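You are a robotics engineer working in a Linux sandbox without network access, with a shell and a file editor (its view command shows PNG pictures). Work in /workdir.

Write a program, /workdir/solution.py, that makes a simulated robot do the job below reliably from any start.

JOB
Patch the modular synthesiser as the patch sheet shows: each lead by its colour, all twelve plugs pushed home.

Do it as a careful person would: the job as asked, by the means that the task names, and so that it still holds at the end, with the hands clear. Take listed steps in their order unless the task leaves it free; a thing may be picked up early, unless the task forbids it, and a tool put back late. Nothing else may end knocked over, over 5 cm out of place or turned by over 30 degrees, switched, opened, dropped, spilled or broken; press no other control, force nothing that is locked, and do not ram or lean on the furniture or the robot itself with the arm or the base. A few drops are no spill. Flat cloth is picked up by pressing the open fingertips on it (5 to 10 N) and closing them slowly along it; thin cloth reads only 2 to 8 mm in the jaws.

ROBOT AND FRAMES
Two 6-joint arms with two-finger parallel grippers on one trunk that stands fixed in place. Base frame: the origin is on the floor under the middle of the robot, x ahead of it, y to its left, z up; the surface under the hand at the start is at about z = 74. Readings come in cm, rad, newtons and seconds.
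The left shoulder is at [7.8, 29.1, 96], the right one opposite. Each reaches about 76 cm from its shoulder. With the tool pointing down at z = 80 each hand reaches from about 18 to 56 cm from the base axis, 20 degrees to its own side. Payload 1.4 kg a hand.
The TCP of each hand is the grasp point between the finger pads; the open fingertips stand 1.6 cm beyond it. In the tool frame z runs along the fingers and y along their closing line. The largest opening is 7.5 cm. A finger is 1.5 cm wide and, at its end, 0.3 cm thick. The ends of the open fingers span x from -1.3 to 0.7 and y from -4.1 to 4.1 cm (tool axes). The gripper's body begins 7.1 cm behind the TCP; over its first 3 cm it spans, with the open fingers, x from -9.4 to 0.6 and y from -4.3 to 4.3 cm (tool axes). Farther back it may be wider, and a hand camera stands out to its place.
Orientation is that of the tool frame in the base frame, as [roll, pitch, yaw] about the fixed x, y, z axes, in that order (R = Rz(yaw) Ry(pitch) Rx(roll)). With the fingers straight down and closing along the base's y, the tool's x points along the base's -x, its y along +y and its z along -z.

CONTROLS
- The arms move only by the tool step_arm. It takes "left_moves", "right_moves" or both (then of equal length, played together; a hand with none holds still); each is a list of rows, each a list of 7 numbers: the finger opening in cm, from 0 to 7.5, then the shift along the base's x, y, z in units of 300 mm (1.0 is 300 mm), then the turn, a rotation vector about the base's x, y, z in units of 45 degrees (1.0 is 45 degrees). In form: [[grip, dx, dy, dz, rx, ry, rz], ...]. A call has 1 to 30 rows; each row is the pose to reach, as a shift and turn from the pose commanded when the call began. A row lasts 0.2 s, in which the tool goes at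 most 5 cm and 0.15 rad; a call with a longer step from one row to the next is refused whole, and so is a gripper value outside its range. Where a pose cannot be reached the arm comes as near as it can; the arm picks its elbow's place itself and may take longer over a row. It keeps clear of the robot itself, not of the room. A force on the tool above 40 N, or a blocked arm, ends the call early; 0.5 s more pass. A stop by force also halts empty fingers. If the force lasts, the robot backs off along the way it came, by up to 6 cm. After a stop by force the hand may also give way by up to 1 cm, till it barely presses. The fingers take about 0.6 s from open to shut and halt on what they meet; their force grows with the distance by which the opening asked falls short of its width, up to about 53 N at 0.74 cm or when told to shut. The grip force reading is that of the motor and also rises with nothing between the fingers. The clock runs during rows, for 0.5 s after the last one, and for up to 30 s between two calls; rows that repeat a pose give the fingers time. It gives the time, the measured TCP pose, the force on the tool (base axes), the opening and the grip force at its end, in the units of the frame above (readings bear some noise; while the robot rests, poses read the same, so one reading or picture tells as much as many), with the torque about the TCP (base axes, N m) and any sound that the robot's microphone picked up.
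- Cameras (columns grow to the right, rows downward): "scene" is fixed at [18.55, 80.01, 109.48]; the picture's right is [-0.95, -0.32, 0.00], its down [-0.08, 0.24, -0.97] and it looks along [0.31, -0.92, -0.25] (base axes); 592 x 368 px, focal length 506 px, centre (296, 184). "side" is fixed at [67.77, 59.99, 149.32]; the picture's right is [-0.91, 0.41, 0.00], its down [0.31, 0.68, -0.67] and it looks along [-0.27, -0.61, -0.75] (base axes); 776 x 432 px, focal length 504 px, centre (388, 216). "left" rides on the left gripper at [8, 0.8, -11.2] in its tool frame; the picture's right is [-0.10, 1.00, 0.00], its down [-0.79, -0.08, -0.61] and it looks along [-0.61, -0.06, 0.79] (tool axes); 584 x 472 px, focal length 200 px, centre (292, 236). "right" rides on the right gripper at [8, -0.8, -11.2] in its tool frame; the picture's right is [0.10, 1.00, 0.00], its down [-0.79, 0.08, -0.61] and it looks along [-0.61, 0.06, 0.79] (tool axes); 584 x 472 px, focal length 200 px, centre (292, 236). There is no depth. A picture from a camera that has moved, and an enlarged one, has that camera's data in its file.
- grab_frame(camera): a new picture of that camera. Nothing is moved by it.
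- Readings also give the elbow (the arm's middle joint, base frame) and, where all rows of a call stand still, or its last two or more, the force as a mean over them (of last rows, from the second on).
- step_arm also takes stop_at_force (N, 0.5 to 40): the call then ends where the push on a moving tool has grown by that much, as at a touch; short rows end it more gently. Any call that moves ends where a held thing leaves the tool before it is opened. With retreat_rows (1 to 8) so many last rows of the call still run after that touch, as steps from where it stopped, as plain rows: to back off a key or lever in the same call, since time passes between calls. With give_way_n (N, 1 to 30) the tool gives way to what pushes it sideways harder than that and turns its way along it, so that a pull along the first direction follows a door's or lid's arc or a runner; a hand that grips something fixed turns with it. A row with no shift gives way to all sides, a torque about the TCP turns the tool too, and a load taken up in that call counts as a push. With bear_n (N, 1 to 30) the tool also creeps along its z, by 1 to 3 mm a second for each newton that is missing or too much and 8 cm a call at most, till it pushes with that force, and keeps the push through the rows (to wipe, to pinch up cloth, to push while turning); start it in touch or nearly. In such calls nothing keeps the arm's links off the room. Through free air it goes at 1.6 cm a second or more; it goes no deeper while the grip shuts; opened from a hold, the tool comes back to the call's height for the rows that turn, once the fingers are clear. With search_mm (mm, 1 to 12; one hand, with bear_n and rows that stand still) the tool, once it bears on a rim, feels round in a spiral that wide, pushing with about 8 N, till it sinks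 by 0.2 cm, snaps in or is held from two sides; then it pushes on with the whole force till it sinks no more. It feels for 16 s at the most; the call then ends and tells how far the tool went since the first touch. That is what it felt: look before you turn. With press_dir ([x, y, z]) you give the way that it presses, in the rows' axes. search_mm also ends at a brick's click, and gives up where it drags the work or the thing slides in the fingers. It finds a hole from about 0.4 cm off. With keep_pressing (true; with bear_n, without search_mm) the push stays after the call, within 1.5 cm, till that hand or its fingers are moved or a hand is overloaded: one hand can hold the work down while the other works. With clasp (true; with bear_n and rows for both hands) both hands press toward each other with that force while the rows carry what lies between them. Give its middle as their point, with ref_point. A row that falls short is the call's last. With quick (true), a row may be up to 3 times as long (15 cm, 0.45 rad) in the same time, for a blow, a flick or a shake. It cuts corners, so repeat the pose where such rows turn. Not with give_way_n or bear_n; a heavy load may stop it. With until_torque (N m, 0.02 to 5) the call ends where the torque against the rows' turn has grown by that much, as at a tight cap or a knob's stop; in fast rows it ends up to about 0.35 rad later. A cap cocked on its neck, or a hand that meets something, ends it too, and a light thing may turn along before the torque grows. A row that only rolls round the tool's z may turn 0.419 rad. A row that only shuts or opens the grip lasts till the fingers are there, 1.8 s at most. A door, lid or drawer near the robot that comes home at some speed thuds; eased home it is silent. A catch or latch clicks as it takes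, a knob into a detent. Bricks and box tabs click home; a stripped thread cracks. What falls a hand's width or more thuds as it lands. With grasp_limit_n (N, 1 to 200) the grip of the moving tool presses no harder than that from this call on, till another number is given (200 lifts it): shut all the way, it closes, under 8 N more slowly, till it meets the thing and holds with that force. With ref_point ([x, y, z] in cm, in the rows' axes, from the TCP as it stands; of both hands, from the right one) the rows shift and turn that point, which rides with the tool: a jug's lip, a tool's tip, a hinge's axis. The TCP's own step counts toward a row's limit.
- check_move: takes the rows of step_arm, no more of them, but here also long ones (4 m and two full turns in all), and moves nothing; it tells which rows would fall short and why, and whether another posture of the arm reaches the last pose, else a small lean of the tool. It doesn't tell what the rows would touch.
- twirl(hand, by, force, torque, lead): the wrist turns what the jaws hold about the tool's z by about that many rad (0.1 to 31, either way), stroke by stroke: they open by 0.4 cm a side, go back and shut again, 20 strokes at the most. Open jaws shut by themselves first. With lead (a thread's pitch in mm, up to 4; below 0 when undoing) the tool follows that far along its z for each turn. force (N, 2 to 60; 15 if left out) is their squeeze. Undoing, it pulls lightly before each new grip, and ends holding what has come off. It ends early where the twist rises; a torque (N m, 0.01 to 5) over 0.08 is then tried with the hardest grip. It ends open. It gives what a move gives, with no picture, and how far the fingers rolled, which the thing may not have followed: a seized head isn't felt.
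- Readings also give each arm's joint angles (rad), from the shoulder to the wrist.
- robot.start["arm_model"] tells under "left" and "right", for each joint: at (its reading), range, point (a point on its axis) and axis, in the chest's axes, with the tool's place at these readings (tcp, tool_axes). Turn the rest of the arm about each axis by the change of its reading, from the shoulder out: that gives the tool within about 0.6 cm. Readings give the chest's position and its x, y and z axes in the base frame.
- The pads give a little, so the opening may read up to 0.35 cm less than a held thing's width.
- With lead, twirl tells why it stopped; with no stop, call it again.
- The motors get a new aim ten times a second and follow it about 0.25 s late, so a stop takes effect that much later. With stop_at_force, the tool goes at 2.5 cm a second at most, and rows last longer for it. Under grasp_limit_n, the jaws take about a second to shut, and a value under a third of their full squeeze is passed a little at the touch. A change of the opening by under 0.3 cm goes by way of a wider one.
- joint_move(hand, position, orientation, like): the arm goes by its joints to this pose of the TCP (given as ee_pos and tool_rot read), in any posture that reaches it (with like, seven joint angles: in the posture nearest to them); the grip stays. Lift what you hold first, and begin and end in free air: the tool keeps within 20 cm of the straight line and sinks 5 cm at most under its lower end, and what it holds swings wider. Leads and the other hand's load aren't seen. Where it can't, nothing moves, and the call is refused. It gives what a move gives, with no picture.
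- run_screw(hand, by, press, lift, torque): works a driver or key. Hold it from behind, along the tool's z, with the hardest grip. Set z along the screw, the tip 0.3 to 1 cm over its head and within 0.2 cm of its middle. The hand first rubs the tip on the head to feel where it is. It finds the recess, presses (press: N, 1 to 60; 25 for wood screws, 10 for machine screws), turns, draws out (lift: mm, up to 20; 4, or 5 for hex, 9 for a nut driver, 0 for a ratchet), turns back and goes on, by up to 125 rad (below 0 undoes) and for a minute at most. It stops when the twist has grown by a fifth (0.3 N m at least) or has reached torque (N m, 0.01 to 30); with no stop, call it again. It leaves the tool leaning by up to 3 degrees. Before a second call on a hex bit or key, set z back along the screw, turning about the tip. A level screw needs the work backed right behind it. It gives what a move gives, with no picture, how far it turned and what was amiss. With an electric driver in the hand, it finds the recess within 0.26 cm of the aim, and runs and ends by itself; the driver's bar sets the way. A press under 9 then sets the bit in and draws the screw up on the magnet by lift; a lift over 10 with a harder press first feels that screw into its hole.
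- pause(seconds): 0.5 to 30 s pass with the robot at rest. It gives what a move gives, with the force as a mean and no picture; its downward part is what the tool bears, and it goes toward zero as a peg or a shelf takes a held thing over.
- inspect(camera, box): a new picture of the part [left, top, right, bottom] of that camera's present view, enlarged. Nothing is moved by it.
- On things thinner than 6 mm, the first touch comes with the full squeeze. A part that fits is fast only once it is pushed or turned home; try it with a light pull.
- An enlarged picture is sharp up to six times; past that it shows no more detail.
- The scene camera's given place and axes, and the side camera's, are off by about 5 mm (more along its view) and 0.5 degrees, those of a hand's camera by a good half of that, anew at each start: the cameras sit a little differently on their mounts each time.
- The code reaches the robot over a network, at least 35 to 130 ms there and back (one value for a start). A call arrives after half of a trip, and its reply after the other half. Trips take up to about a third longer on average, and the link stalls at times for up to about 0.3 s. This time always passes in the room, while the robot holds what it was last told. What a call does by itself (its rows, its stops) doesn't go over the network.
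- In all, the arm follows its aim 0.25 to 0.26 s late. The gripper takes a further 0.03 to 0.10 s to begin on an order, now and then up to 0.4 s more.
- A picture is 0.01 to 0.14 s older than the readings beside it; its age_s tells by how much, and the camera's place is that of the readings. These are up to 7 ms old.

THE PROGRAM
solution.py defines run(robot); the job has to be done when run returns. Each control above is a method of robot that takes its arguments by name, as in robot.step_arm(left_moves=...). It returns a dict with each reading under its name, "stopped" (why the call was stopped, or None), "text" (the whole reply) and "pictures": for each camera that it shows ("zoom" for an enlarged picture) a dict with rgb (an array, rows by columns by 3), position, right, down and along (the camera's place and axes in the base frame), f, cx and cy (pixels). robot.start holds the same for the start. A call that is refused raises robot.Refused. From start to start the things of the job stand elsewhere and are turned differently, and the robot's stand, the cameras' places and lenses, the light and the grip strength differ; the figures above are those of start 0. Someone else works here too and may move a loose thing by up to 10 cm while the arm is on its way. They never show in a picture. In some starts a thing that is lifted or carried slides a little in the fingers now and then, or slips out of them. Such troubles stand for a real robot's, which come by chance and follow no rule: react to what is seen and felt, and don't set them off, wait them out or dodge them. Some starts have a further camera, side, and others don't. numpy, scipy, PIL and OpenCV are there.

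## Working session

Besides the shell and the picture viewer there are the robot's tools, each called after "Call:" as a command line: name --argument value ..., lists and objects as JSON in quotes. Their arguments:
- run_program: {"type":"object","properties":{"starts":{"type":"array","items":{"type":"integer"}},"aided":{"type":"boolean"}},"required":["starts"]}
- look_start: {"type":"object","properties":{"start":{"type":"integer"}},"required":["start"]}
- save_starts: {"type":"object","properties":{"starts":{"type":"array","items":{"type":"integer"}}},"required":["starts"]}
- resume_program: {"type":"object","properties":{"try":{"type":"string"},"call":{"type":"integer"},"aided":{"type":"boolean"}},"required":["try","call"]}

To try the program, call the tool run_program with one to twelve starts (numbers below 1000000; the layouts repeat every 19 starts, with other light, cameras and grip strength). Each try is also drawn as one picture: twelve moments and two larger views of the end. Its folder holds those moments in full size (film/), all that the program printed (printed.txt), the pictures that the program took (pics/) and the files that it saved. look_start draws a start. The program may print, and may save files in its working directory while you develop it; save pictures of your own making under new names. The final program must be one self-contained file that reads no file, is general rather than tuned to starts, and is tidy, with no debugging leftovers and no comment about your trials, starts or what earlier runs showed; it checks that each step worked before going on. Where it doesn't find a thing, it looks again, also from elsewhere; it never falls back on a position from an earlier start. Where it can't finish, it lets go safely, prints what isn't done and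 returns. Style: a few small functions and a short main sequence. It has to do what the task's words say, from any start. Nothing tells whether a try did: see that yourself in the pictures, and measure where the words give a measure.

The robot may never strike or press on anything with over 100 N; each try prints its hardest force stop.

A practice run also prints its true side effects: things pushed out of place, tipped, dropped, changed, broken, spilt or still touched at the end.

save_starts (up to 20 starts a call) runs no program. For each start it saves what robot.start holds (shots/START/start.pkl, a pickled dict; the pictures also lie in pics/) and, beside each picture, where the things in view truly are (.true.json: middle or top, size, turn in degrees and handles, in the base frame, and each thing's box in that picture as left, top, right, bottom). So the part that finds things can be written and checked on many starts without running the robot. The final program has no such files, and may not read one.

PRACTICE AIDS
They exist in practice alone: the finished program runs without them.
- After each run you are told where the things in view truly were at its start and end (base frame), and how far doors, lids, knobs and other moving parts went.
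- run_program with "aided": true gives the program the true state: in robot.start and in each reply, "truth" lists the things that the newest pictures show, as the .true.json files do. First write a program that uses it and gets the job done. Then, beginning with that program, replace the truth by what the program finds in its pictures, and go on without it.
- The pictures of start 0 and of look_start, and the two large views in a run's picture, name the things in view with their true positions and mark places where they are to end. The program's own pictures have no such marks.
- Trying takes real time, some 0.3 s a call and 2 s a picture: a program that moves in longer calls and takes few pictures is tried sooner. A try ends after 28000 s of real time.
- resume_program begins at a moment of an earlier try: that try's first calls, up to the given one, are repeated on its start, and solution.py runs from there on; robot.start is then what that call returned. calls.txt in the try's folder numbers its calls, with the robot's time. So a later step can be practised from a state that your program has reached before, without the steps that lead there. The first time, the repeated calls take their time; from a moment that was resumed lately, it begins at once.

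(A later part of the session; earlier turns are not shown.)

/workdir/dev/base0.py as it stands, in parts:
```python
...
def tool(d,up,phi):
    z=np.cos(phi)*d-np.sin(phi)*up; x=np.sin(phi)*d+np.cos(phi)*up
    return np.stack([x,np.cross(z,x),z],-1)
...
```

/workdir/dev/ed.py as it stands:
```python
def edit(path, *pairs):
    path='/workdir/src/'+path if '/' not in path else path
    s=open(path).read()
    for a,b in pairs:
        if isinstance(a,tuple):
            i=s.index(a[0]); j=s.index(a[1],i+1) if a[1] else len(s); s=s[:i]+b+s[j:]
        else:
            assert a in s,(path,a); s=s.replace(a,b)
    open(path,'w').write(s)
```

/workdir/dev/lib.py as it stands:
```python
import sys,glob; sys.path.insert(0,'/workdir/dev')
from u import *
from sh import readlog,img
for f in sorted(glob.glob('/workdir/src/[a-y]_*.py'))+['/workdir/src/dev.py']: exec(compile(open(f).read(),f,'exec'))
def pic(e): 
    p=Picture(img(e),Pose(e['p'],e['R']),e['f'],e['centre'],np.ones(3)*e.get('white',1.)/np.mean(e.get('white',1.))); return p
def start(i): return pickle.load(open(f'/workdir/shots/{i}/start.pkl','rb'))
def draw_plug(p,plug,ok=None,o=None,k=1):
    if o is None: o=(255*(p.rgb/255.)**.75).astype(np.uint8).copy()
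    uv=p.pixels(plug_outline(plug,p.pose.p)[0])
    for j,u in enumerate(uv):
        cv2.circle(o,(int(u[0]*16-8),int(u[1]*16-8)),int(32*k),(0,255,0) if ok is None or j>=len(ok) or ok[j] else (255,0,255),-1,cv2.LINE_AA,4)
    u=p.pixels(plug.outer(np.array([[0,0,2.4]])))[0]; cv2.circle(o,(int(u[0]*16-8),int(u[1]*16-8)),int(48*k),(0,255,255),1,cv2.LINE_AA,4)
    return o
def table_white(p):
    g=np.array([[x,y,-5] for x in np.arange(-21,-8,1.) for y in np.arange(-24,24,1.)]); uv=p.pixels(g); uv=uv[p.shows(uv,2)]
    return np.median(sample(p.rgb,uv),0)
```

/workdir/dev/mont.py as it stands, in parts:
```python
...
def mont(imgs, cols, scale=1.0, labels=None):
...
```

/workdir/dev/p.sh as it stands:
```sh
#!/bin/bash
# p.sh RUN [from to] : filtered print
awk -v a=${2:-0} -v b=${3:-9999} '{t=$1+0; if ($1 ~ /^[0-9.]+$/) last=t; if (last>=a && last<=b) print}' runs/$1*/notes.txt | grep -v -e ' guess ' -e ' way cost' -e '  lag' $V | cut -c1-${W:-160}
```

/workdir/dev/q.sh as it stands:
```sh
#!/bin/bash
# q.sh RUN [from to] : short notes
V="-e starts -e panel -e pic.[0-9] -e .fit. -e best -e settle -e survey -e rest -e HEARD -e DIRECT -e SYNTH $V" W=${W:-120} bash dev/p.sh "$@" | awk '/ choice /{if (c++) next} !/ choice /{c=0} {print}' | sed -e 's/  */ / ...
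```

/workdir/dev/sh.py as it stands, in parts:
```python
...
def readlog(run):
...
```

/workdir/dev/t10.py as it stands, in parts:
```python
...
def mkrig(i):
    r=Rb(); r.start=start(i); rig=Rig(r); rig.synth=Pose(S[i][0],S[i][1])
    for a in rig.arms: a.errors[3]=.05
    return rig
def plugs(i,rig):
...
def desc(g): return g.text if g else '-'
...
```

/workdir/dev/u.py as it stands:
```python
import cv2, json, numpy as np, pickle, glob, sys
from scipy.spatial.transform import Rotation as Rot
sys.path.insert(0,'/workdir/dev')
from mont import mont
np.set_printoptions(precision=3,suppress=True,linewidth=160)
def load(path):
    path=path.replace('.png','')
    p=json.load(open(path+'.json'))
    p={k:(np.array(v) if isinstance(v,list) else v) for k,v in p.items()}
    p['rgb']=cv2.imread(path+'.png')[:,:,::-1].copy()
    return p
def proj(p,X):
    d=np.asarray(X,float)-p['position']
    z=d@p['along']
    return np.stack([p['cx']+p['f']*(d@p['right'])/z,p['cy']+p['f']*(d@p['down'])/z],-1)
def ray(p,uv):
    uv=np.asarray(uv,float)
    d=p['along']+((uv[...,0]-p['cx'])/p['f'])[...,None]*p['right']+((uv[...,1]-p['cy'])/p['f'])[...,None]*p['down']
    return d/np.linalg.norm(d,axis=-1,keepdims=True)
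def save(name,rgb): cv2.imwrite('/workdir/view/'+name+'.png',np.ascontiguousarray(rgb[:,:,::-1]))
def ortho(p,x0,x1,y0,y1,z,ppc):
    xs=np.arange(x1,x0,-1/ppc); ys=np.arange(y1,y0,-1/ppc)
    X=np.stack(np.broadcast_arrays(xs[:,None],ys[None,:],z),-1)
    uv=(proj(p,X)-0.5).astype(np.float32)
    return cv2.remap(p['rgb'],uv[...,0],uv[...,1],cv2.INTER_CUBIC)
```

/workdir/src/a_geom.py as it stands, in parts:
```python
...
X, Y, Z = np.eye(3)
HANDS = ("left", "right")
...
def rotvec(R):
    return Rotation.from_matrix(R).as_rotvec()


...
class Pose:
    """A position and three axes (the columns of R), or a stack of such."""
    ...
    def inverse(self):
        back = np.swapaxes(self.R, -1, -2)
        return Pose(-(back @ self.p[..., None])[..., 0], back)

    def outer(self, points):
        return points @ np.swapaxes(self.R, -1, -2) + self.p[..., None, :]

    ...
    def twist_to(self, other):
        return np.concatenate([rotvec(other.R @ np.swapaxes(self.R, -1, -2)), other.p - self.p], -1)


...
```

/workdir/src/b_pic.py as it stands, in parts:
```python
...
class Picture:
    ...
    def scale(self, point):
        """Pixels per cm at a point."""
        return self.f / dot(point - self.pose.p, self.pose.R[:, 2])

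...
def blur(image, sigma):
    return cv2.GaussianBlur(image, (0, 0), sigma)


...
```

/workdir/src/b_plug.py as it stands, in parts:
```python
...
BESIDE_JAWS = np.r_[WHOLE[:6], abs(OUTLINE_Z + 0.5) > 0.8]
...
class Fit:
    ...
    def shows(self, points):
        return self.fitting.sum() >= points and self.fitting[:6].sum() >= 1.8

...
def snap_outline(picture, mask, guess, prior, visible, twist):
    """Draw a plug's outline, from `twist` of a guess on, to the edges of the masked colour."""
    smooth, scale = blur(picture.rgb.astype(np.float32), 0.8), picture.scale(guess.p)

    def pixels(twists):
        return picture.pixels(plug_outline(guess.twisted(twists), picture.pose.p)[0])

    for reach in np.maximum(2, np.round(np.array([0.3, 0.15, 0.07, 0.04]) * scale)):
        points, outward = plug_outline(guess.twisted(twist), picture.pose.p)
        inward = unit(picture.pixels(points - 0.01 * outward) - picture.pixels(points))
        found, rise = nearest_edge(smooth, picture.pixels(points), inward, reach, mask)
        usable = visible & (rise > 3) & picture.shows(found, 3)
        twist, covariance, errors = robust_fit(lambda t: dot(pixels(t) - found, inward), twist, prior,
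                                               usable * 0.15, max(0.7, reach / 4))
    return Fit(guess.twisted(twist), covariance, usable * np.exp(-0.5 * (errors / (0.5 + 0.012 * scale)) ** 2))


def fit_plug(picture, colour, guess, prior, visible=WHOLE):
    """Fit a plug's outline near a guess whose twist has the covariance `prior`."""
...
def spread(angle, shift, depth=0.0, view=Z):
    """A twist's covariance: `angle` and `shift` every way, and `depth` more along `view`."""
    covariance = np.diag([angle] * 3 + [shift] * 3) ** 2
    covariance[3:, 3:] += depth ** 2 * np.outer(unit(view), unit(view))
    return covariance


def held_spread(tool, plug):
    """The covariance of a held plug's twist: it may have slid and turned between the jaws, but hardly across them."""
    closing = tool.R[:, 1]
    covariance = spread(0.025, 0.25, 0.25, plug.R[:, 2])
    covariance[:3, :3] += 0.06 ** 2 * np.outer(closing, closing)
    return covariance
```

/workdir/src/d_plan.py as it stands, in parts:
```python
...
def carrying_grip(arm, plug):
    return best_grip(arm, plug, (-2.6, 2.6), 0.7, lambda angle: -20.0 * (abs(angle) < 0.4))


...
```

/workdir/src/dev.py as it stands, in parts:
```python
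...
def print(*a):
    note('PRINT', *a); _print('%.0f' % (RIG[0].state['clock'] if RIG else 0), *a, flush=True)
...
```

```bash
cd /workdir; for s in 0 7; do echo "#### $s"; bash dev/q.sh 013_start$s | grep -v -e "in hand" -e "from side" -e " held " -e " at \[" -e pressed -e pushed -e "=====" -e blocked | cut -c1-120; done | head -190
```

```text
#### 0
 18.8 found orange [11.34 -18.76 -4.42] [0.02 -1. -0.]
 18.8 found orange [10.84 7.65 -4.37] [-0.02 1. -0.]
 18.8 choice -1.3 l phi122 tilt13 skew-4 e0.31 aside-0.60 gap-0.10 fault0.11 m-0.7 None [10.84 7.65 -4.37]
 25.8 close orange [10.84 7.45 -4.53] [-0.02 1. 0.]
 30.6 PRINT orange: row 1 steps farther than a row can; nothing moved
 40.5 found orange [10.85 7.63 -4.38] [-0.02 1. -0.]
 40.5 choice -5.3 l phi-89 tilt-12 skew0 e0.67 aside-0.08 gap-0.52 fault0.57 m-4.7 None [10.85 7.63 -4.38]
 52.5 close orange [10.86 7.6 -4.44] [-0.02 1. 0.]
 56.5 STOP  1 (left hand): the force on the tool passed its limit at 40 N (the readings are from after th
 61.1 width 0.0
 64.4 PRINT orange: the jaws didn't close on the plug alone
 79.5 found orange [10.93 7.61 -4.38] [-0. 1. -0.]
 79.5 found orange [11.01 -18.59 -3.98] [0.06 -0.99 -0.15]
 79.5 choice -0.7 l phi118 tilt12 skew-2 e0.35 aside-0.60 gap-0.04 fault0.06 m-0.1 None [10.93 7.61 -4.38]
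 87.0 close orange [10.95 7.59 -4.39] [-0.01 1. 0.]
 94.6 width 0.02
 97.7 PRINT orange: the jaws didn't close on the plug alone
 110.6 found orange [11.66 7.54 -4.42] [0.02 1. -0.]
 110.6 found orange [11.81 -18.87 -4.46] [0.02 -1. -0.]
 110.6 choice 0.7 l phi123 tilt17 skew-6 e0.35 aside-0.59 gap0.17 fault0.01 m1.3 None [11.66 7.54 -4.42]
 119.2 close orange [11.65 7.47 -4.42] [0.02 1. 0.]
 125.9 width 1.03
 127.2 place [-2.3 20. 0.6] [0. 1. 0.] 3.0
 147.1 found orange [-6.34 -4.81 -4.41] [0.08 -1. -0.]
 147.1 choice 0.5 l phi-44 tilt20 skew-21 e0.22 aside-0.60 gap0.67 fault0.00 m1.1 None [-6.34 -4.81 -4.41]
 152.9 UNLOCATED
 152.9 close orange [-6.06 -5.6 -4.28] [0.01 -1. -0.08]
 154.8 STOP  4 (left hand): the force on the tool passed its limit at 40 N (the readings are from after th
 154.8 PRINT orange: the left arm was stopped on its way
 168.3 found orange [-1.72 19.88 0.64] [0.12 0.99 0.]
 168.3 found orange [-6.37 -4.77 -4.04] [0.16 -0.92 -0.36]
 168.3 choice 6.0 l phi59 tilt-54 skew0 e0.56 aside-0.25 gap0.71 fault0.00 m4.8 FILTER OUT [-6.37 -4.77 -4.04]
 174.9 UNLOCATED
 174.9 close orange [-6.96 -5.36 -3.85] [0.05 -0.99 -0.11]
 174.9 choice 6.4 l phi67 tilt-47 skew0 e0.60 aside-0.00 gap0.65 fault0.00 m5.2 FILTER OUT [-6.96 -5.36 -3.85]
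 179.7 close orange [-6.52 -4.79 -4.18] [-0.07 -1. -0.]
 185.6 STOP  1 (left hand): the force on the tool passed its limit at 46 N (the readings are from after th
 186.4 width 0.0
 188.7 PRINT orange: the jaws didn't close on the plug alone
 200.6 found orange [-6.75 -5.47 -4.47] [-0.04 -1. -0.]
 200.6 found orange [-3.33 19.31 0.6] [0.57 0.82 0.]
 200.6 choice 4.6 l phi57 tilt0 skew0 e0.60 aside0.01 gap0.74 fault0.00 m5.9 FILTER OUT [-3.33 19.31 0.6]
 210.9 close orange [-3.33 19.34 0.67] [0.57 0.82 -0.]
 217.9 width 1.03
 249.5 PRINT orange: the orange plug has slipped in the jaws
 249.5 place [-15. 18. -4.4] [0. 1. 0.] 3.0
 281.7 found green [16. -14.36 -4.44] [-0.01 -1. -0.]
 281.7 found green [16.31 13.99 -4.43] [0.02 1. -0.]
 281.7 choice 3.0 l phi139 tilt0 skew36 e0.55 aside-0.03 gap0.83 fault0.00 m3.6 None [16.31 13.99 -4.43]
 290.1 UNLOCATED
 290.1 close green [16.87 12.99 -4.56] [0.03 1. -0.01]
 296.0 width 1.05
 297.3 place [-2.3 14. 0.6] [0. 1. 0.] 3.0
 319.2 found green [-4.92 15.09 0.66] [0.31 0.95 0.]
 319.2 found green [-5.99 -12.27 -4.79] [0.07 -1. 0.]
 319.2 choice 6.4 l phi57 tilt5 skew0 e0.71 aside0.00 gap0.77 fault0.00 m6.2 LFO SINE [-4.92 15.09 0.66]
 326.5 close green [-4.88 15.15 0.59] [0.3 0.96 0.]
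 332.5 width 1.06
 353.5 SEATED LFO SINE green [-3.4 -3.5 1.] [-0. 0. -1.]
 358.9 found green [-6.69 -18.67 -3.72] [-0.54 -0.3 -0.79]
 358.9 choice 4.4 l phi71 tilt-18 skew0 e0.49 aside-0.25 gap-0.00 fault0.00 m3.2 FILTER CUTOFF [-6.69 -18.67 -3.72]
 364.8 UNLOCATED
 364.8 close green [-7.31 -18.58 -2.78] [-0.36 -0.34 -0.87]
 364.8 choice 7.4 l phi58 tilt-14 skew0 e0.72 aside0.00 gap0.70 fault0.00 m6.2 FILTER CUTOFF [-7.31 -18.58 -2.78]
 369.0 close green [-7.2 -18.28 -2.81] [-0.58 -0.32 -0.75]
 375.1 width 1.06
 379.3 PRINT green: the green plug has slipped in the jaws
 379.3 place [-2.3 12. 0.6] [0.26 0.97 0.] 2.7
 404.5 found green [-1.18 11.94 0.12] [-0.2 0.97 -0.13]
 404.5 choice 5.0 l phi70 tilt0 skew0 e0.25 aside0.02 gap1.63 fault0.05 m3.8 FILTER CUTOFF [-1.18 11.94 0.12]
 410.5 close green [-1.56 11.56 0.62] [-0.12 0.99 -0.]
 417.6 width 1.09
 425.0 PRINT green: the green plug has slipped in the jaws
 425.0 place [-3.3 12. 0.6] [0. 1. 0.] 2.8
 449.1 found green [-1.93 8.99 0.38] [-0.03 0.97 -0.24]
 449.1 choice 7.2 l phi59 tilt0 skew0 e0.54 aside-0.01 gap0.73 fault0.00 m6.0 FILTER CUTOFF [-1.93 8.99 0.38]
 455.3 close green [-2.25 8.69 0.58] [0.05 1. -0.]
 455.3 choice 7.0 l phi69 tilt0 skew0 e0.57 aside-0.03 gap0.88 fault0.00 m5.8 FILTER CUTOFF [-2.25 8.69 0.58]
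 459.6 close green [-2.25 8.74 0.63] [0.05 1. -0.]
 467.4 width 1.08
 519.8 PRINT green: the green plug doesn't enter FILTER CUTOFF
 519.8 place [-3.3 12. 0.6] [0. 1. 0.] 2.8
 546.7 found green [-2.14 9.33 1.03] [0.23 0.91 -0.34]
 546.7 choice 7.5 l phi51 tilt0 skew0 e0.75 aside0.00 gap0.88 fault0.00 m6.3 FILTER CUTOFF [-2.14 9.33 1.03]
 555.7 close green [-2.12 9.36 0.64] [0.24 0.97 -0.]
 555.7 choice 7.2 l phi69 tilt-1 skew0 e0.59 aside-0.00 gap0.74 fault0.00 m6.0 FILTER CUTOFF [-2.12 9.36 0.64]
 560.0 close green [-2.12 9.41 0.62] [0.24 0.97 0.]
 567.1 width 1.07
 599.6 SEATED FILTER CUTOFF green [-3.4 -10.5 1.] [0. 0. -1.]
 605.1 found blue [-11.72 13.94 -4.43] [0.27 0.96 0.]
 605.1 found blue [-13.66 -22.16 -4.42] [0.04 -1. 0.]
 605.1 choice 7.2 l phi60 tilt0 skew0 e0.57 aside0.02 gap0.85 fault0.00 m6.0 OSC PULSE [-11.72 13.94 -4.43]
 614.2 close blue [-11.78 13.98 -4.41] [0.27 0.96 -0.]
 621.0 width 1.11
 646.2 SEATED OSC PULSE blue [0. 8.75 1.] [0. -0. -1.]
 651.9 found blue [-11.88 -16.59 -4.26] [-0.54 -0.79 -0.3]
 651.9 choice 6.4 l phi61 tilt-30 skew0 e0.61 aside-0.02 gap0.71 fault0.00 m5.2 FILTER IN [-11.88 -16.59 -4.26]
 657.6 UNLOCATED
 657.6 close blue [-12.32 -16.99 -4.31] [-0.72 -0.69 -0.]
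 657.6 choice 4.0 l phi110 tilt-2 skew-3 e0.65 aside0.02 gap2.01 fault0.00 m4.6 None [-12.32 -16.99 -4.31]
 661.7 UNLOCATED
 661.7 close blue [-12.31 -16.89 -3.82] [-0.57 -0.79 -0.24]
 661.7 choice 6.4 l phi65 tilt-33 skew0 e0.75 aside-0.00 gap0.86 fault0.00 m5.2 FILTER IN [-12.31 -16.89 -3.82]
 667.2 UNLOCATED
 667.2 close blue [-12.27 -16.83 -4.16] [-0.48 -0.8 -0.37]
 673.8 width 1.08
 722.7 PRINT blue: the blue plug doesn't enter FILTER IN
 722.7 place [-15. -10. -4.4] [-0.26 -0.97 0.] 2.1
 746.1 found blue [-16.09 -10.88 -4.45] [-0.86 -0.51 -0.]
 746.1 choice 4.0 l phi89 tilt0 skew1 e0.56 aside-0.00 gap1.33 fault0.00 m4.6 None [-16.09 -10.88 -4.45]
 751.8 UNLOCATED
 751.8 close blue [-16.46 -11.19 -4.47] [-0.86 -0.5 0.]
 758.4 width 1.09
 759.9 place [-16.5 -10. -4.4] [-0.5 -0.87 0.] 1.7
 770.8 found blue [-16.59 -10.42 -4.39] [-0.92 -0.38 -0.]
 770.8 choice 4.2 l phi91 tilt0 skew1 e0.61 aside-0.00 gap1.76 fault0.00 m4.8 None [-16.59 -10.42 -4.39]
 775.2 UNLOCATED
 775.2 close blue [-16.81 -10.64 -4.45] [-0.89 -0.42 -0.17]
 775.2 choice 6.1 l phi70 tilt-10 skew0 e0.54 aside0.01 gap0.65 fault0.01 m4.9 FILTER IN [-16.81 -10.64 -4.45]
 779.7 close blue [-16.51 -10.4 -4.28] [-0.91 -0.41 -0.]
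 786.6 width 0.87
 789.0 PRINT blue: the jaws didn't close on the plug alone
 799.2 found blue [-16.58 -10.81 -4.41] [-0.94 -0.35 -0.]
 799.2 choice 4.0 l phi126 tilt0 skew0 e0.59 aside-0.02 gap1.75 fault0.01 m4.6 None [-16.58 -10.81 -4.41]
 805.1 UNLOCATED
 805.1 close blue [-16.63 -10.94 -3.86] [-0.9 -0.4 -0.17]
 805.1 choice 6.5 l phi67 tilt-23 skew0 e0.74 aside-0.00 gap0.73 fault0.00 m5.3 FILTER IN [-16.63 -10.94 -3.86]
 808.9 UNLOCATED
 808.9 close blue [-16.74 -11.08 -4.42] [-0.83 -0.46 -0.32]
 815.1 width 1.06
 862.0 PRINT blue: the blue plug doesn't enter FILTER IN
 862.0 place [-15. -8. -4.4] [-0.26 -0.97 0.] 2.2
 885.3 found blue [-16.43 -8.36 -4.44] [-0.86 -0.51 -0.]
 885.3 choice 3.9 l phi113 tilt0 skew0 e0.55 aside-0.00 gap2.02 fault0.00 m4.5 None [-16.43 -8.36 -4.44]
 891.0 UNLOCATED
 891.0 close blue [-16.54 -8.52 -4.15] [-0.86 -0.5 -0.]
 896.3 width 1.04
 897.6 place [-16.5 -8. -4.4] [-0.5 -0.87 0.] 1.8
#### 7
 10.8 found orange [12.18 17.03 -4.38] [-0.06 1. 0.]
 10.8 choice 6.8 l phi63 tilt-4 skew0 e0.56 aside-0.10 gap0.68 fault0.00 m5.6 FILTER OUT [12.18 17.03 -4.38]
 18.6 close orange [12.31 17.14 -4.38] [-0.05 1. 0.]
 25.1 width 1.02
 74.2 SEATED FILTER OUT orange [0. -12.25 1.] [-0. 0. -1.]
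 88.1 found orange [12.81 -3.47 -4.39] [0.05 1. -0.]
 88.1 choice 3.7 l phi75 tilt10 skew0 e0.47 aside0.01 gap0.19 fault0.00 m2.5 AMP IN [12.81 -3.47 -4.39]
 96.8 close orange [12.74 -3.57 -4.35] [0.15 0.88 -0.45]
 96.8 choice 7.6 l phi59 tilt2 skew0 e0.75 aside0.00 gap0.82 fault0.00 m6.4 AMP IN [12.74 -3.57 -4.35]
 99.7 close orange [12.74 -3.52 -4.18] [0.14 0.96 -0.23]
 107.5 STOP  1 (left hand): the force on the tool passed its limit at 40 N (the readings are from after th
 107.5 width 0.6
 109.8 PRINT orange: the jaws didn't close on the plug alone
 130.0 found orange [12.91 -3.93 -3.88] [0.19 0.95 -0.24]
 130.0 choice 7.2 l phi69 tilt3 skew0 e0.75 aside0.00 gap0.68 fault0.00 m6.0 AMP IN [12.91 -3.93 -3.88]
 133.7 close orange [13.05 -3.8 -4.25] [0.17 0.97 -0.15]
 142.1 width 1.05
 188.8 SEATED AMP IN orange [0. -15.75 1.] [-0. -0. -1.]
 201.2 found green [15.88 4.5 -4.43] [-0.02 1. 0.]
 201.2 found green [16.7 -23.83 -4.42] [0.03 -1. -0.]
 201.2 choice 5.9 l phi70 tilt10 skew0 e0.41 aside0.01 gap0.93 fault0.00 m4.8 FILTER CUTOFF [15.88 4.5 -4.43]
 207.9 close green [15.94 4.48 -4.42] [-0.02 1. -0.]
 215.2 width 1.05
 239.9 SEATED FILTER CUTOFF green [-3.4 -10.5 1.] [-0. 0. -1.]
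 260.3 found green [13.05 -1.21 -4.42] [0.28 0.96 -0.]
 260.3 choice 4.0 l phi-87 tilt1 skew0 e0.56 aside0.00 gap1.15 fault0.00 m4.6 None [13.05 -1.21 -4.42]
 266.3 close green [12.95 -1.06 -4.51] [0.37 0.89 -0.27]
 266.3 choice 5.5 l phi71 tilt-2 skew0 e0.62 aside0.02 gap0.10 fault0.00 m4.3 LFO SINE [12.95 -1.06 -4.51]
 276.6 close green [12.95 -1.33 -4.38] [0.32 0.81 -0.49]
 282.9 width 1.08
 296.8 PRINT green: row 1 steps farther than a row can; nothing moved
 296.8 place [-3.3 4. 0.6] [0. 1. 0.] 2.8
 323.0 found green [-2.97 4.05 -0.32] [-0.38 0.87 -0.32]
 323.0 choice -0.2 l phi66 tilt0 skew0 e0.10 aside0.06 gap1.83 fault0.20 m0.4 None [-2.97 4.05 -0.32]
 327.3 close green [-3.44 3.91 0.51] [-0.55 0.84 0.]
 327.3 choice 6.9 l phi66 tilt0 skew0 e0.50 aside0.04 gap0.73 fault0.00 m5.7 LFO SINE [-3.44 3.91 0.51]
 332.1 close green [-3.47 3.94 0.56] [-0.55 0.84 -0.]
 338.2 width 1.07
 380.3 SEATED LFO SINE green [-3.4 -3.5 1.] [-0. 0. -1.]
 384.5 found blue [-15.4 14.2 -4.45] [-0.05 1. -0.]
 384.5 found blue [-13.45 -22.19 -4.43] [0.06 -1. -0.]
 384.5 choice 7.1 l phi59 tilt0 skew0 e0.54 aside0.00 gap0.83 fault0.00 m5.9 OSC PULSE [-15.4 14.2 -4.45]
 391.8 close blue [-15.51 14.22 -4.44] [-0.05 1. -0.]
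 398.6 width 1.08
 407.1 PRINT blue: the blue plug has slipped in the jaws
 407.1 place [-2.3 18. 0.6] [0. 1. 0.] 3.0
 431.6 found blue [-6.78 -10.91 -4.44] [0.41 -0.91 -0.]
 431.6 found blue [-2.8 18.13 1.17] [0.01 0.95 -0.31]
 431.6 choice 7.6 l phi51 tilt0 skew0 e0.75 aside-0.01 gap1.92 fault0.00 m6.4 OSC PULSE [-2.8 18.13 1.17]
 439.5 UNLOCATED
```

```bash
cd /workdir; cat > dev/t50.py <<'EOF'
# refit all logged in-hand pictures (hand camera, then fixed camera)
exec(open('/workdir/dev/lib.py').read())
def note(*a): pass
def fitlog(*a): pass
ims=[];lab=[];S=[]
for run in sys.argv[1:]:
    L=readlog(run)
    for i,e in enumerate(L):
        if not(e['cam'] in HANDS and e.get('opening')==0 and e['fits']): continue
        p=pic(e); f=e['fits'][0]; c=f['colour']; tool=Pose(*e['tool']); g=Pose(*f['guess'])
        fit=fit_plug(p,c,g,held_spread(tool,g),BESIDE_JAWS)
        d=(tool.inverse()@g).twist_to(tool.inverse()@fit.plug)
        s='%s %3d %-6s face %.1f all %4.1f  turn %5.1f shift %s'%(run[9:],i,c,fit.fitting[:6].sum(),fit.fitting.sum(),np.degrees(d[1]),d[3:])
        e2=L[i+1] if i+1<len(L) else None
        bad=not fit.shows(6)
        if e2 and e2['cam'] not in HANDS and e2['fits']:
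            p2=pic(e2); t2=Pose(*e2['tool']); g2=t2@tool.inverse()@fit.plug
            f2=fit_plug(p2,c,g2,2*fit.covariance+spread(.01,.05)); d2=(t2.inverse()@g2).twist_to(t2.inverse()@f2.plug)
            s+=' | side %.1f %4.1f turn %5.1f tip %s'%(f2.fitting[:6].sum(),f2.fitting.sum(),np.degrees(d2[1]),f2.plug.outer(2.4*Z[None])[0]-g2.outer(2.4*Z[None])[0])
            if not f2.shows(6): ims.append(draw_plug(p2,f2.plug,f2.fitting>.4,None,1.5)); lab.append(f'{run[9:]}:{i+1}')
        print(s)
        if bad: ims.append(draw_plug(p,fit.plug,fit.fitting>.4,None,1.5)); lab.append(f'{run[9:]}:{i}')
ims=[cv2.resize(o,(584,472)) for o in ims]
n=len(ims); cols=2 if n<=4 else 3 if n<=6 else 4 if n<=12 else 5 if n<=20 else 6
if n: save('a',mont(ims,cols,min(1,1700/584/cols),lab))
EOF
python3 - <<'EOF'
exec(open('/workdir/dev/ed.py').read())
edit('b_plug.py',
 ("usable * 0.15, max(0.7, reach / 4))", "usable * 0.15, max(slop, reach / 4))"),
 ("    smooth, scale = blur(picture.rgb.astype(np.float32), 0.8), picture.scale(guess.p)\n", "    smooth, scale = blur(picture.rgb.astype(np.float32), 0.8), picture.scale(guess.p)\n    slop = 0.5 + 0.02 * scale\n"),
 ("(errors / (0.5 + 0.012 * scale))", "(errors / slop)"),
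 ("0.06 ** 2 * np.outer(closing, closing)", "0.13 ** 2 * np.outer(closing, closing)"),
)
EOF
time python3 dev/t50.py 013_start0 013_start3 013_start5 013_start7
```

```text
0 0  70 orange face 5.0 all  9.7  turn  -0.7 shift [-0.55  0.19 -0.03] | side 0.0 13.5 turn   1.3 tip [ 0.24 -0.02 -0.03]
0 0  74 orange face 5.9 all 10.9  turn   4.1 shift [-0.4   0.19 -0.26]
0 0  99 green  face 6.0 all 15.5  turn   0.8 shift [-0.11  0.21  0.54] | side 5.2 17.7 turn   0.5 tip [ 0.1   0.04 -0.05]
0 0 110 green  face 6.0 all 14.8  turn  -4.0 shift [-0.43  0.19  0.62]
0 0 125 green  face 5.9 all  5.9  turn  -4.3 shift [-0.99  0.16 -0.46]
0 0 142 green  face 4.9 all  7.9  turn  -3.0 shift [-0.51  0.13 -0.19] | side 2.8 15.1 turn  -6.0 tip [ 0.5   0.02 -0.02]
0 0 146 green  face 5.6 all  8.2  turn  -2.9 shift [-0.61  0.13  0.  ] | side 2.7 15.6 turn  -6.0 tip [ 0.31  0.04 -0.05]
0 0 165 green  face 5.0 all 11.6  turn  -1.4 shift [0.31 0.19 0.51] | side 5.7 16.3 turn  -0.3 tip [ 0.08 -0.03  0.02]
0 0 176 blue   face 6.0 all 19.9  turn   4.1 shift [0.   0.19 0.34] | side 5.8 17.6 turn  -4.7 tip [ 0.23 -0.   -0.04]
0 0 189 blue   face 5.5 all 15.2  turn   0.9 shift [-0.01  0.16  0.23] | side 5.8 17.2 turn   7.0 tip [0.05 0.04 0.03]
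0 0 193 blue   face 5.9 all 16.9  turn   6.2 shift [-0.1   0.16  0.38] | side 1.8 16.4 turn   2.8 tip [ 0.12  0.11 -0.03]
0 0 230 blue   face 5.9 all 17.5  turn   8.0 shift [0.25 0.14 0.43] | side 2.4 15.1 turn   2.8 tip [ 0.01  0.08 -0.03]
0 0 234 blue   face 5.9 all 17.9  turn   8.2 shift [0.24 0.14 0.46] | side 0.1  8.5 turn   3.3 tip [-0.02  0.    0.02]
0 3  17 orange face 5.7 all 16.5  turn  -7.4 shift [ 0.15  0.11 -0.1 ] | side 5.8 11.9 turn   3.5 tip [ 0.01  0.02 -0.02]
0 3  34 orange face 2.0 all 13.4  turn  -4.1 shift [0.46 0.03 0.39] | side 2.2 14.6 turn   5.1 tip [-0.25 -0.01 -0.  ]
0 3  48 green  face 4.2 all 19.6  turn   0.9 shift [0.13 0.07 0.55] | side 3.6 19.3 turn   0.1 tip [-0.26  0.05 -0.13]
0 3  52 green  face 2.6 all 19.3  turn   4.9 shift [0.13 0.08 0.45] | side 5.4 19.6 turn  -2.0 tip [-0.05  0.03 -0.11]
0 3 101 blue   face 5.5 all 16.2  turn   7.0 shift [ 0.11 -0.05  0.04] | side 4.7 18.3 turn  -1.8 tip [-0.01 -0.01  0.01]
0 3 112 blue   face 2.9 all 13.8  turn   5.0 shift [-0.16 -0.03 -0.06] | side 5.9 10.4 turn   3.7 tip [-0.16  0.21 -0.02]
0 3 124 red    face 4.8 all 17.9  turn   5.0 shift [-0.29 -0.14  0.07] | side 5.8 16.2 turn   3.7 tip [-0.39  0.06 -0.04]
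0 3 133 red    face 5.8 all 17.3  turn   5.1 shift [ 0.09 -0.14 -0.22] | side 4.6  9.7 turn   5.1 tip [-0.28  0.09 -0.05]
0 3 146 yellow face 6.0 all 18.2  turn   0.0 shift [-0.15 -0.11 -0.12] | side 4.5 15.0 turn  -0.4 tip [ 0.22 -0.   -0.01]
0 3 150 yellow face 5.9 all 18.3  turn  -2.1 shift [-0.18 -0.11 -0.03] | side 5.7 13.8 turn   3.2 tip [-0.04 -0.01  0.03]
0 3 164 yellow face 3.0 all 18.5  turn  -0.2 shift [ 0.25 -0.12  0.2 ] | side 5.4 20.1 turn   0.6 tip [ 0.11  0.09 -0.13]
0 3 168 yellow face 3.7 all 19.0  turn   1.7 shift [ 0.1  -0.13  0.24] | side 0.0 10.8 turn  -1.5 tip [ 0.15  0.03 -0.06]
0 3 181 yellow face 3.5 all 18.2  turn   3.0 shift [-0.08 -0.15  0.31] | side 5.7 16.8 turn  -0.8 tip [-0.18  0.06 -0.12]
0 3 190 yellow face 5.9 all 20.6  turn  -0.8 shift [ 0.12 -0.14  0.19] | side 1.9 12.2 turn   1.7 tip [ 0.1   0.02 -0.03]
0 3 200 purple face 5.2 all 16.7  turn  -8.5 shift [-0.25 -0.14  0.15] | side 5.5 20.1 turn   8.2 tip [-0.29  0.01 -0.09]
0 3 204 purple face 4.5 all 15.9  turn  -4.0 shift [-0.31 -0.14  0.2 ] | side 0.3 14.0 turn   3.9 tip [-0.03  0.03 -0.06]
0 5  29 orange face 6.0 all 17.5  turn   4.6 shift [-0.35  0.   -0.03] | side 0.3  5.1 turn   1.5 tip [-0.1   0.01 -0.04]
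0 5  33 orange face 5.9 all 18.2  turn   6.6 shift [-0.29 -0.02 -0.13] | side 4.7 10.8 turn   1.0 tip [-0.01  0.01 -0.04]
0 5 156 blue   face 5.0 all 17.7  turn  -1.8 shift [-0.11  0.04  0.2 ] | side 4.8 14.1 turn   3.2 tip [-0.05  0.   -0.01]
0 5 165 blue   face 5.9 all 15.9  turn   6.5 shift [-0.23  0.02  0.2 ] | side 1.0 12.0 turn   3.1 tip [-0.34  0.02 -0.06]
0 7   8 orange face 4.6 all 15.1  turn   1.2 shift [-0.09  0.13  0.39] | side 5.8 15.2 turn   0.4 tip [-0.03  0.    0.01]
0 7  12 orange face 6.0 all 13.8  turn   0.9 shift [-0.05  0.12  0.31] | side 5.8 15.2 turn   0.4 tip [0.05 0.01 0.04]
0 7  36 orange face 5.9 all  9.9  turn   3.3 shift [-0.14  0.02 -0.05] | side 3.8  6.8 turn   1.0 tip [ 0.19 -0.02 -0.  ]
0 7  40 orange face 5.9 all 10.7  turn   3.4 shift [-0.15  0.01 -0.05] | side 4.4  9.1 turn   0.2 tip [0.31 0.02 0.09]
0 7  54 green  face 3.8 all 14.9  turn  -5.4 shift [0.13 0.   0.09] | side 2.4 12.5 turn   8.1 tip [-0.43 -0.04 -0.1 ]
0 7  75 green  face 4.5 all 15.1  turn  11.2 shift [-0.08  0.03  0.32] | side 5.9 15.6 turn   2.6 tip [-0.37  0.01 -0.05]
0 7  91 green  face 3.5 all 11.2  turn  -1.9 shift [0.16 0.01 0.19] | side 5.8 15.9 turn   3.2 tip [-0.36  0.02 -0.01]
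0 7  95 green  face 5.9 all 11.4  turn  -2.1 shift [ 0.15 -0.    0.17] | side 5.0 16.3 turn   3.9 tip [-0.32  0.02  0.03]
0 7 105 blue   face 5.0 all 18.1  turn  -0.3 shift [0.18 0.01 0.3 ]
0 7 117 blue   face 5.9 all 14.9  turn   4.0 shift [-0.   -0.    0.12] | side 3.5 12.0 turn   1.5 tip [-0.22 -0.02 -0.02]
0 7 140 blue   face 5.8 all 20.3  turn  -0.1 shift [ 0.46 -0.04  0.56] | side 3.4  8.9 turn  -1.1 tip [0.13 0.06 0.06]
0 7 144 blue   face 5.2 all 18.7  turn  -3.7 shift [ 0.49 -0.02  0.54] | side 5.4 16.5 turn   4.4 tip [-0.08  0.    0.09]
0 7 158 blue   face 5.0 all 16.6  turn  -3.3 shift [-0.11 -0.    0.32] | side 5.4 11.8 turn  -0.5 tip [ 0.1   0.01 -0.01]
0 7 162 blue   face 6.0 all 18.2  turn  -3.7 shift [-0.13 -0.01  0.35] | side 5.5 10.8 turn  -0.2 tip [-0. -0. -0.]
0 7 191 red    face 5.9 all 16.9  turn  -1.6 shift [-0.18 -0.01  0.07] | side 5.7  8.6 turn   0.9 tip [-0.2  -0.07  0.03]
0 7 195 red    face 6.0 all 17.0  turn  -1.4 shift [-0.17 -0.01  0.06] | side 4.5  5.5 turn  -0.1 tip [-0.06 -0.01  0.04]
0 7 209 red    face 5.9 all 18.8  turn  -2.1 shift [ 0.01 -0.01  0.17] | side 2.4 14.5 turn  -0.2 tip [-0.11  0.08 -0.06]
0 7 218 red    face 4.9 all 16.6  turn   7.2 shift [ 1.08 -0.06  0.4 ]
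real	0m12.229s
user	0m11.521s
sys	0m0.680s
```

```bash
cd /workdir; cat dev/t33.py; sed -n 1,60p dev/mock.py; ls shots | tr '\n' ' '; python3 -c "
import pickle; d=pickle.load(open('/workdir/dev/synths.pkl','rb')); print(type(d), list(d.items())[:2] if isinstance(d,dict) else d[:2])"
```

```text
# wide views: guesses for all colours against the truth
exec(open('/workdir/dev/lib.py').read())
import time
def note(*a): pass
ims=[];lab=[];tot=np.zeros(4)
for arg in sys.argv[1:]:
    run,*r=arg.split(':'); L=readlog(run)
    for i,e in enumerate(L):
        if e['cam'] in HANDS and e['tag']=='located' and e['p'][2]>15 and (not r or str(i) in r[0].split(',')):
            p=pic(e); p.white=grey_tint(p); o=(255*(p.rgb/255.)**.75).astype(np.uint8).copy(); s=''; t=time.time(); S=Pose(*e['synth'])
            for c in LEADS:
                T=[S.inner(np.array([t_['centre']]))[0] for t_ in e['truth'] or [] if t_['name']==c+' plug']
                G=guess_plugs(p,c); s+=' | '+c[0]+str(len(T))
                for k,g in enumerate(G[:4]):
                    d=min([norm(t_-g.p) for t_ in T],default=99); s+=' %.2f%s'%(g.score,'*' if d<2 else '')
                    u=p.pixels(g.outer(np.array([[0,0,-1.5],[0,0,2.4]])))
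                    cv2.arrowedLine(o,tuple(map(int,u[0])),tuple(map(int,u[1])),(0,255,0) if g.score>.5 else (255,0,255),1,cv2.LINE_AA,0,.3)
            print(run[4:],i,p.white.round(2),s,'%.1fs'%(time.time()-t)); ims.append(o); lab.append(f'{run[4:]} {i}')
n=min(len(ims),12); ims=ims[::max(1,len(ims)//12)][:12]; lab=lab[::max(1,len(lab)//12)][:12]; cols=2 if n<=4 else 3 if n<=6 else 4
save('a',mont(ims,cols,min(1,1900/584/cols),lab))
exec(open('/workdir/dev/t10.py').read().split("if __name__")[0])
import copy,traceback
def dump(d): pass
def keep(*a): pass
WATCH=False
class Mock:
    class Refused(Exception): pass
    def __init__(s,i):
        s.i=i; s.start=start(i); s.st={k:v for k,v in s.start.items() if k!='pictures'}; s.st['text']=''; s.st['stopped']=None
        s.P={h:Pose(np.array(s.st[h+'_ee_pos']),Rotation.from_euler('xyz',s.st[h+'_tool_rot']).as_matrix()) for h in HANDS}; s.low=9
    def grab_frame(s,camera): return dict(pictures={camera:s.start['pictures'][camera]})
    def inspect(s,camera,box):
        p=dict(s.start['pictures'][camera]); l,t,r,b=box; W=p['rgb'].shape[1]; k=W/(r-l)
        assert 0<=l<r<=W and 0<=t<b<=p['rgb'].shape[0],box
        p.update(rgb=cv2.resize(p['rgb'][t:b,l:r],None,fx=k,fy=k,interpolation=cv2.INTER_CUBIC),f=p['f']*k,cx=(p['cx']-l)*k,cy=(p['cy']-t)*k)
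        return dict(pictures=dict(zoom=p))
    def step_arm(s,left_moves=None,right_moves=None,**o):
        h,M=('left',left_moves) if left_moves else ('right',right_moves); M=np.array(M); assert len(M)<=30
        P0=s.P[h]; last=P0; rig=RIG[0]
        for m in M:
            P=P0.twisted(np.r_[m[4:]*np.pi/4,m[1:4]*30]); t=last.twist_to(P); last=P
            if norm(t[:3])>.15 or norm(t[3:])>5: print('ROW TOO LONG',t); raise SystemExit
            if rig.synth and rig.busy and not {'enter','push_home','leave_plug'}&{f.name for f in traceback.extract_stack()}:
                c=clearances(rig.busy,(rig.synth.inverse()@P)[None],rig.busy.opening,stand=24,spare=None)[0,TIPS:].min()
                if c<-.3 and not any(norm((rig.synth.inverse()@P).p-JACKS[j])<8 for j in rig.seated): print('   COLLISION',round(c,2),(rig.synth.inverse()@P).p,traceback.extract_stack()[-5].name)
        s.P[h]=P; s.st=dict(s.st); s.st['clock']+=.7+.2*len(M); s.st.pop('heard',0)
        q=joint_angles(h,P); q=q-np.clip(q-joint_angles(h,Pose(np.array(s.st[h+'_ee_pos']),Rotation.from_euler('xyz',s.st[h+'_tool_rot']).as_matrix())),-SLACK,SLACK); P=arm_chain(h,q)[2]
        if traceback.extract_stack()[-4].name in('enter','push_home'): P=RIG[0].busy.reading().shifted(-.3*Z)
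        s.st[h+'_ee_pos']=P.p; s.st[h+'_tool_rot']=Rotation.from_matrix(P.R).as_euler('xyz'); s.st[h+'_gripper_width']=max(M[-1,0],1.06)
        if traceback.extract_stack()[-4].name=='push_home': s.st['heard']='snap'
        return s.st
def look(self):
    self.looks+=1; return Picture(self.lens.rgb,self.camera(),self.lens.f,self.lens.centre),True
Arm.look=look
W={}
def guess_plugs(picture,colour):
    rig=RIG[0]
    if not W: W.update(plugs(rig.robot.i,rig))
    js=rig.jacks_of(colour)
    if js and W[colour][0].p[2]<-4.3 or js and len(W[colour])==2:
        J=JACKS[js[0]]; d=heading(np.array(np.pi+.8*np.sign(J[1]))); p=J+d*(LEADS[colour][1]-9); p[2]=-3.4; W[colour]=[pointing(p,d-.7*Z)]
    return [p for p in W[colour] if picture.shows(picture.pixels(p.p[None]))[0] and (box_distance(p.p+np.linspace(0,.5,30)[:,None]*(picture.pose.p-p.p),*CASE)>0).all()]
def locate_plug(arm,colour,rough,from_side=False): return rough
def fit_plug(picture,colour,guess,prior,visible=None): return guess,prior/4,np.ones(30,bool)
_bp=best_place
def best_place(grip,other,length):
    r=_bp(grip,other,length)
    for c in W:
        if r and any(norm(p.p-grip.plug.p)<.01 for p in W[c]): W[c]=[r]+([pointing(r.p-(length+4)*r.R[:,2],-r.R[:,2])] if other is None else [])
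    return r
for i in map(int,sys.argv[1:]):
    RIG.clear(); W.clear(); t=time.time(); print('#### layout',i); run(Mock(i)); print('cpu',time.time()-t)
0 1 10 11 12 13 14 15 16 17 18 2 3 4 5 6 7 8 9 <class 'dict'> [(0, (array([53.8224036 ,  7.75403406, 79.        ]), array([[ 0.99992614, -0.01215366,  0.        ],
       [ 0.01215366,  0.99992614,  0.        ],
       [ 0.        ,  0.        ,  1.        ]]), array([-34.42390021,  72.92321015,  30.69064505]), array([[-0.95181951, -0.07570815,  0.29716646],
       [-0.30665556,  0.23051687, -0.92348489],
       [ 0.00141345, -0.97011868, -0.24262678]]))), (1, (array([54.72698687, -3.89726373, 79.        ]), array([[ 0.99457046, -0.10406532,  0.        ],
       [ 0.10406532,  0.99457046,  0.        ],
       [ 0.        ,  0.        ,  1.        ]]), array([-40.93735032, -77.42301267,  37.14815999]), array([[ 0.92179029, -0.12839579,  0.36581031],
       [-0.38761734, -0.28709956,  0.87597183],
       [-0.00744712, -0.94925674, -0.31441402]])))]
```

```bash
cd /workdir; cat dev/t10.py | head -40; cat > dev/t51.py <<'EOF'
exec(open('/workdir/dev/t10.py').read().split("if __name__")[0])
def note(*a): pass
for i in range(19):
    rig=mk(i) if 'mk' in globals() else None
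EOF
```

```text
exec(open('/workdir/dev/lib.py').read())
import time
S=pickle.load(open('dev/synths.pkl','rb'))
class Rb: pass
def mkrig(i):
    r=Rb(); r.start=start(i); rig=Rig(r); rig.synth=Pose(S[i][0],S[i][1])
    for a in rig.arms: a.errors[3]=.05
    return rig
def plugs(i,rig):
    st=rig.robot.start; T={}
    for cam in st['pictures']:
        for t in json.load(open(f'shots/{i}/pics/000_{cam}.true.json'))['things']:
            if 'plug' in t['name']: T[(t['name'][:-5],tuple(t['centre']))]=t['yaw']
    out={}
    for (n,c),yaw in T.items(): out.setdefault(n,[]).append(rig.synth.inner(np.array([c]))[0])
    for cam in st['pictures']:
        for t in json.load(open(f'shots/{i}/pics/000_{cam}.true.json'))['things']:
            if t['name'] in('orange patch lead','green patch lead'):
                a,b=rig.synth.inner(np.unique(np.array(t['corners']),axis=0)); out[t['name'].split()[0]]=[a+2.2*unit(a-b),b+2.2*unit(b-a)]
    return {n:[pointing(a,a-b) for a,b in (v,v[::-1])] for n,v in out.items() if len(v)==2}
def desc(g): return g.text if g else '-'
if __name__=='__main__':
  for i in range(19):
    rig=mkrig(i); line=[]; t=time.time()
    for c,P in plugs(i,rig).items():
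        if c not in sys.argv[1:]: continue
        G=[g for a in rig.arms for j in LEADS[c][2:] for g in inserting_grips(a,P,j)]
        g=max([g for g in G if g],key=lambda g:g.merit,default=None)
        s=c[0]+':'+desc(g)
        if not g:
            G=[carrying_grip(a,p) for a in rig.arms for p in P]; g=max([g for g in G if g],key=lambda g:g.merit,default=None); s+='CARRY '+desc(g)
        line.append(s.ljust(72))
    print(i,' | '.join(sorted(line)),round(time.time()-t,1))
```

```bash
cd /workdir; cat > dev/t51.py <<'EOF'
exec(open('/workdir/dev/t10.py').read().split("if __name__")[0])
def note(*a): pass
for i in range(19):
    rig=mkrig(i); P=plugs(i,rig); s='%2d synth %s %4.0f '%(i,rig.synth.p[:2].round(0),np.degrees(rotvec(rig.synth.R)[2]))
    for c in ('orange','green'):
        G=[carrying_grip(a,p) for a in rig.arms for p in P[c]]; g=max([g for g in G if g],key=lambda g:g.merit,default=None)
        s+='| %s %s %s %s'%(c[0],P[c][0].p[:2].round(1),P[c][1].p[:2].round(1),desc(g))
    print(' '.join(s.split()))
EOF
python3 dev/t51.py
```

```text
0 0 synth [54. 8.] 1 | o [11.1 7.9] [ 11.5 -18.5] r phi132 tilt-17 skew-1 e0.37 aside0.52 gap0.00 fault0.01 m0.9| g [ 16.2 -14.2] [16.6 14.2] l phi136 tilt2 skew39 e0.55 aside-0.00 gap0.86 fault0.00 m3.5
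0 1 synth [55. -4.] 6 | o [14.3 8.2] [ 12. -18.1] l phi136 tilt25 skew-3 e0.26 aside-0.05 gap0.48 fault0.00 m2.0| g [17.6 18.6] [15.5 -9.8] l phi140 tilt0 skew36 e0.60 aside-0.07 gap0.74 fault0.00 m3.6
0 2 synth [47. 37.] 41 | o [11.9 17.5] [13.6 -8.9] l phi87 tilt0 skew0 e0.60 aside-0.01 gap1.26 fault0.00 m4.7| g [14.7 20.8] [16.5 -7.5] l phi120 tilt0 skew1 e0.60 aside-0.04 gap1.89 fault0.00 m4.6
0 3 synth [50. -5.] 0 | o [ 11.9 -13.4] [13. 12.9] r phi111 tilt-7 skew-2 e0.48 aside0.16 gap0.53 fault0.00 m3.4| g [ 15.5 -20.8] [16.4 7.6] r phi128 tilt-1 skew-29 e0.56 aside-0.00 gap1.27 fault0.00 m3.8
0 4 synth [50. 0.] 3 | o [ 11.3 -13. ] [12.6 13.4] l phi127 tilt8 skew0 e0.48 aside0.01 gap0.93 fault0.00 m4.0| g [15.7 6.9] [ 15.8 -21.5] l phi141 tilt1 skew18 e0.58 aside-0.02 gap0.61 fault0.00 m4.0
0 5 synth [52. -1.] 1 | o [11.6 -9.1] [15. 17.1] l phi131 tilt12 skew14 e0.40 aside-0.05 gap0.70 fault0.00 m3.1| g [9.5 3. ] [ 16.3 -24.5] r phi-65 tilt20 skew3 e0.32 aside0.03 gap1.34 fault0.00 m3.0
0 6 synth [ 53. -10.] -6 | o [ 15.4 -12.8] [13.7 13.6] r phi127 tilt-3 skew-32 e0.52 aside0.01 gap1.34 fault0.00 m3.5| g [17.2 8.5] [ 21.5 -19.6] r phi-51 tilt15 skew-31 e0.28 aside-0.04 gap0.81 fault0.00 m2.2
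0 7 synth [44. 41.] 41 | o [12.6 18.7] [13.9 -7.7] l phi-47 tilt0 skew0 e0.59 aside0.02 gap1.62 fault0.00 m4.7| g [16.3 6.1] [ 17.3 -22.2] l phi107 tilt0 skew1 e0.59 aside0.00 gap1.21 fault0.00 m4.7
0 8 synth [ 52. -11.] -3 | o [15.1 11.4] [ 18.4 -14.9] r phi-74 tilt26 skew0 e0.26 aside-0.00 gap1.53 fault0.00 m2.8| g [19.1 -8.3] [19.3 20.1] r phi134 tilt-5 skew-34 e0.51 aside-0.02 gap1.32 fault0.00 m3.3
0 9 synth [55. -3.] 3 | o [ 11.2 -12.1] [12.7 14.3] l phi126 tilt15 skew9 e0.42 aside-0.09 gap0.00 fault0.05 m0.7| g [14.4 4. ] [ 13.1 -24.4] r phi124 tilt-11 skew-30 e0.41 aside-0.02 gap0.99 fault0.00 m2.8
0 10 synth [54. 5.] -5 | o [ 13.7 -13.2] [11.4 13.1] r phi129 tilt-5 skew-24 e0.49 aside-0.00 gap0.36 fault0.00 m2.8| g [19.6 -5.4] [20.1 23. ] r phi132 tilt-24 skew-23 e0.10 aside-0.18 gap0.70 fault0.00 m1.1
0 11 synth [ 54. -18.] -6 | o [14.1 -7.9] [11.1 18.3] r phi-86 tilt19 skew1 e0.33 aside0.01 gap1.02 fault0.00 m3.1| g [16.8 -6.5] [13.7 21.7] r phi129 tilt-12 skew-27 e0.39 aside0.01 gap1.10 fault0.00 m2.9
0 12 synth [53. -7.] -2 | o [14.8 0.1] [15.1 26.4] l phi131 tilt12 skew21 e0.40 aside-0.03 gap1.22 fault0.00 m3.0| g [18.7 -6.9] [18.5 21.5] r phi135 tilt-7 skew-31 e0.48 aside0.03 gap1.18 fault0.01 m3.1
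0 13 synth [48. 34.] 49 | o [14.3 8.3] [ 11.6 -18. ] l phi117 tilt0 skew0 e0.58 aside0.00 gap1.40 fault0.00 m4.7| g [17.8 16. ] [ 15.9 -12.4] l phi132 tilt0 skew7 e0.59 aside0.01 gap0.71 fault0.00 m4.5
0 14 synth [54. -3.] -2 | o [12.4 -6.5] [12.3 19.8] l phi131 tilt12 skew12 e0.43 aside-0.09 gap0.09 fault0.01 m2.0| g [17.2 -8.2] [16.3 20.2] l phi135 tilt10 skew27 e0.44 aside0.05 gap1.00 fault0.00 m3.1
0 15 synth [55. -7.] 5 | o [ 11.3 -13.8] [14. 12.4] l phi140 tilt-3 skew40 e0.56 aside-0.21 gap0.34 fault0.00 m2.2| g [17.1 13. ] [ 14.9 -15.3] l phi135 tilt10 skew31 e0.44 aside0.00 gap0.90 fault0.01 m2.9
0 16 synth [54. 29.] 45 | o [12.4 14.8] [ 14. -11.6] l phi113 tilt0 skew-1 e0.60 aside-0.00 gap1.43 fault0.00 m4.7| g [17.1 27.1] [16.8 -1.2] l phi99 tilt0 skew0 e0.59 aside0.02 gap1.09 fault0.00 m4.7
0 17 synth [ 53. -13.] -1 | o [ 14.3 -18.5] [15.1 7.9] r phi123 tilt-4 skew-33 e0.51 aside0.03 gap0.69 fault0.00 m3.3| g [ 18. -12.9] [17.3 15.5] r phi-85 tilt26 skew5 e0.27 aside-0.00 gap1.55 fault0.00 m2.7
0 18 synth [55. 5.] 1 | o [10.6 5.8] [ 15.9 -20. ] r phi110 tilt-31 skew0 e0.14 aside0.05 gap0.72 fault0.00 m2.0| g [12.2 24.3] [16. -3.8] l phi132 tilt0 skew26 e0.59 aside-0.02 gap1.61 fault0.00 m4.0
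```

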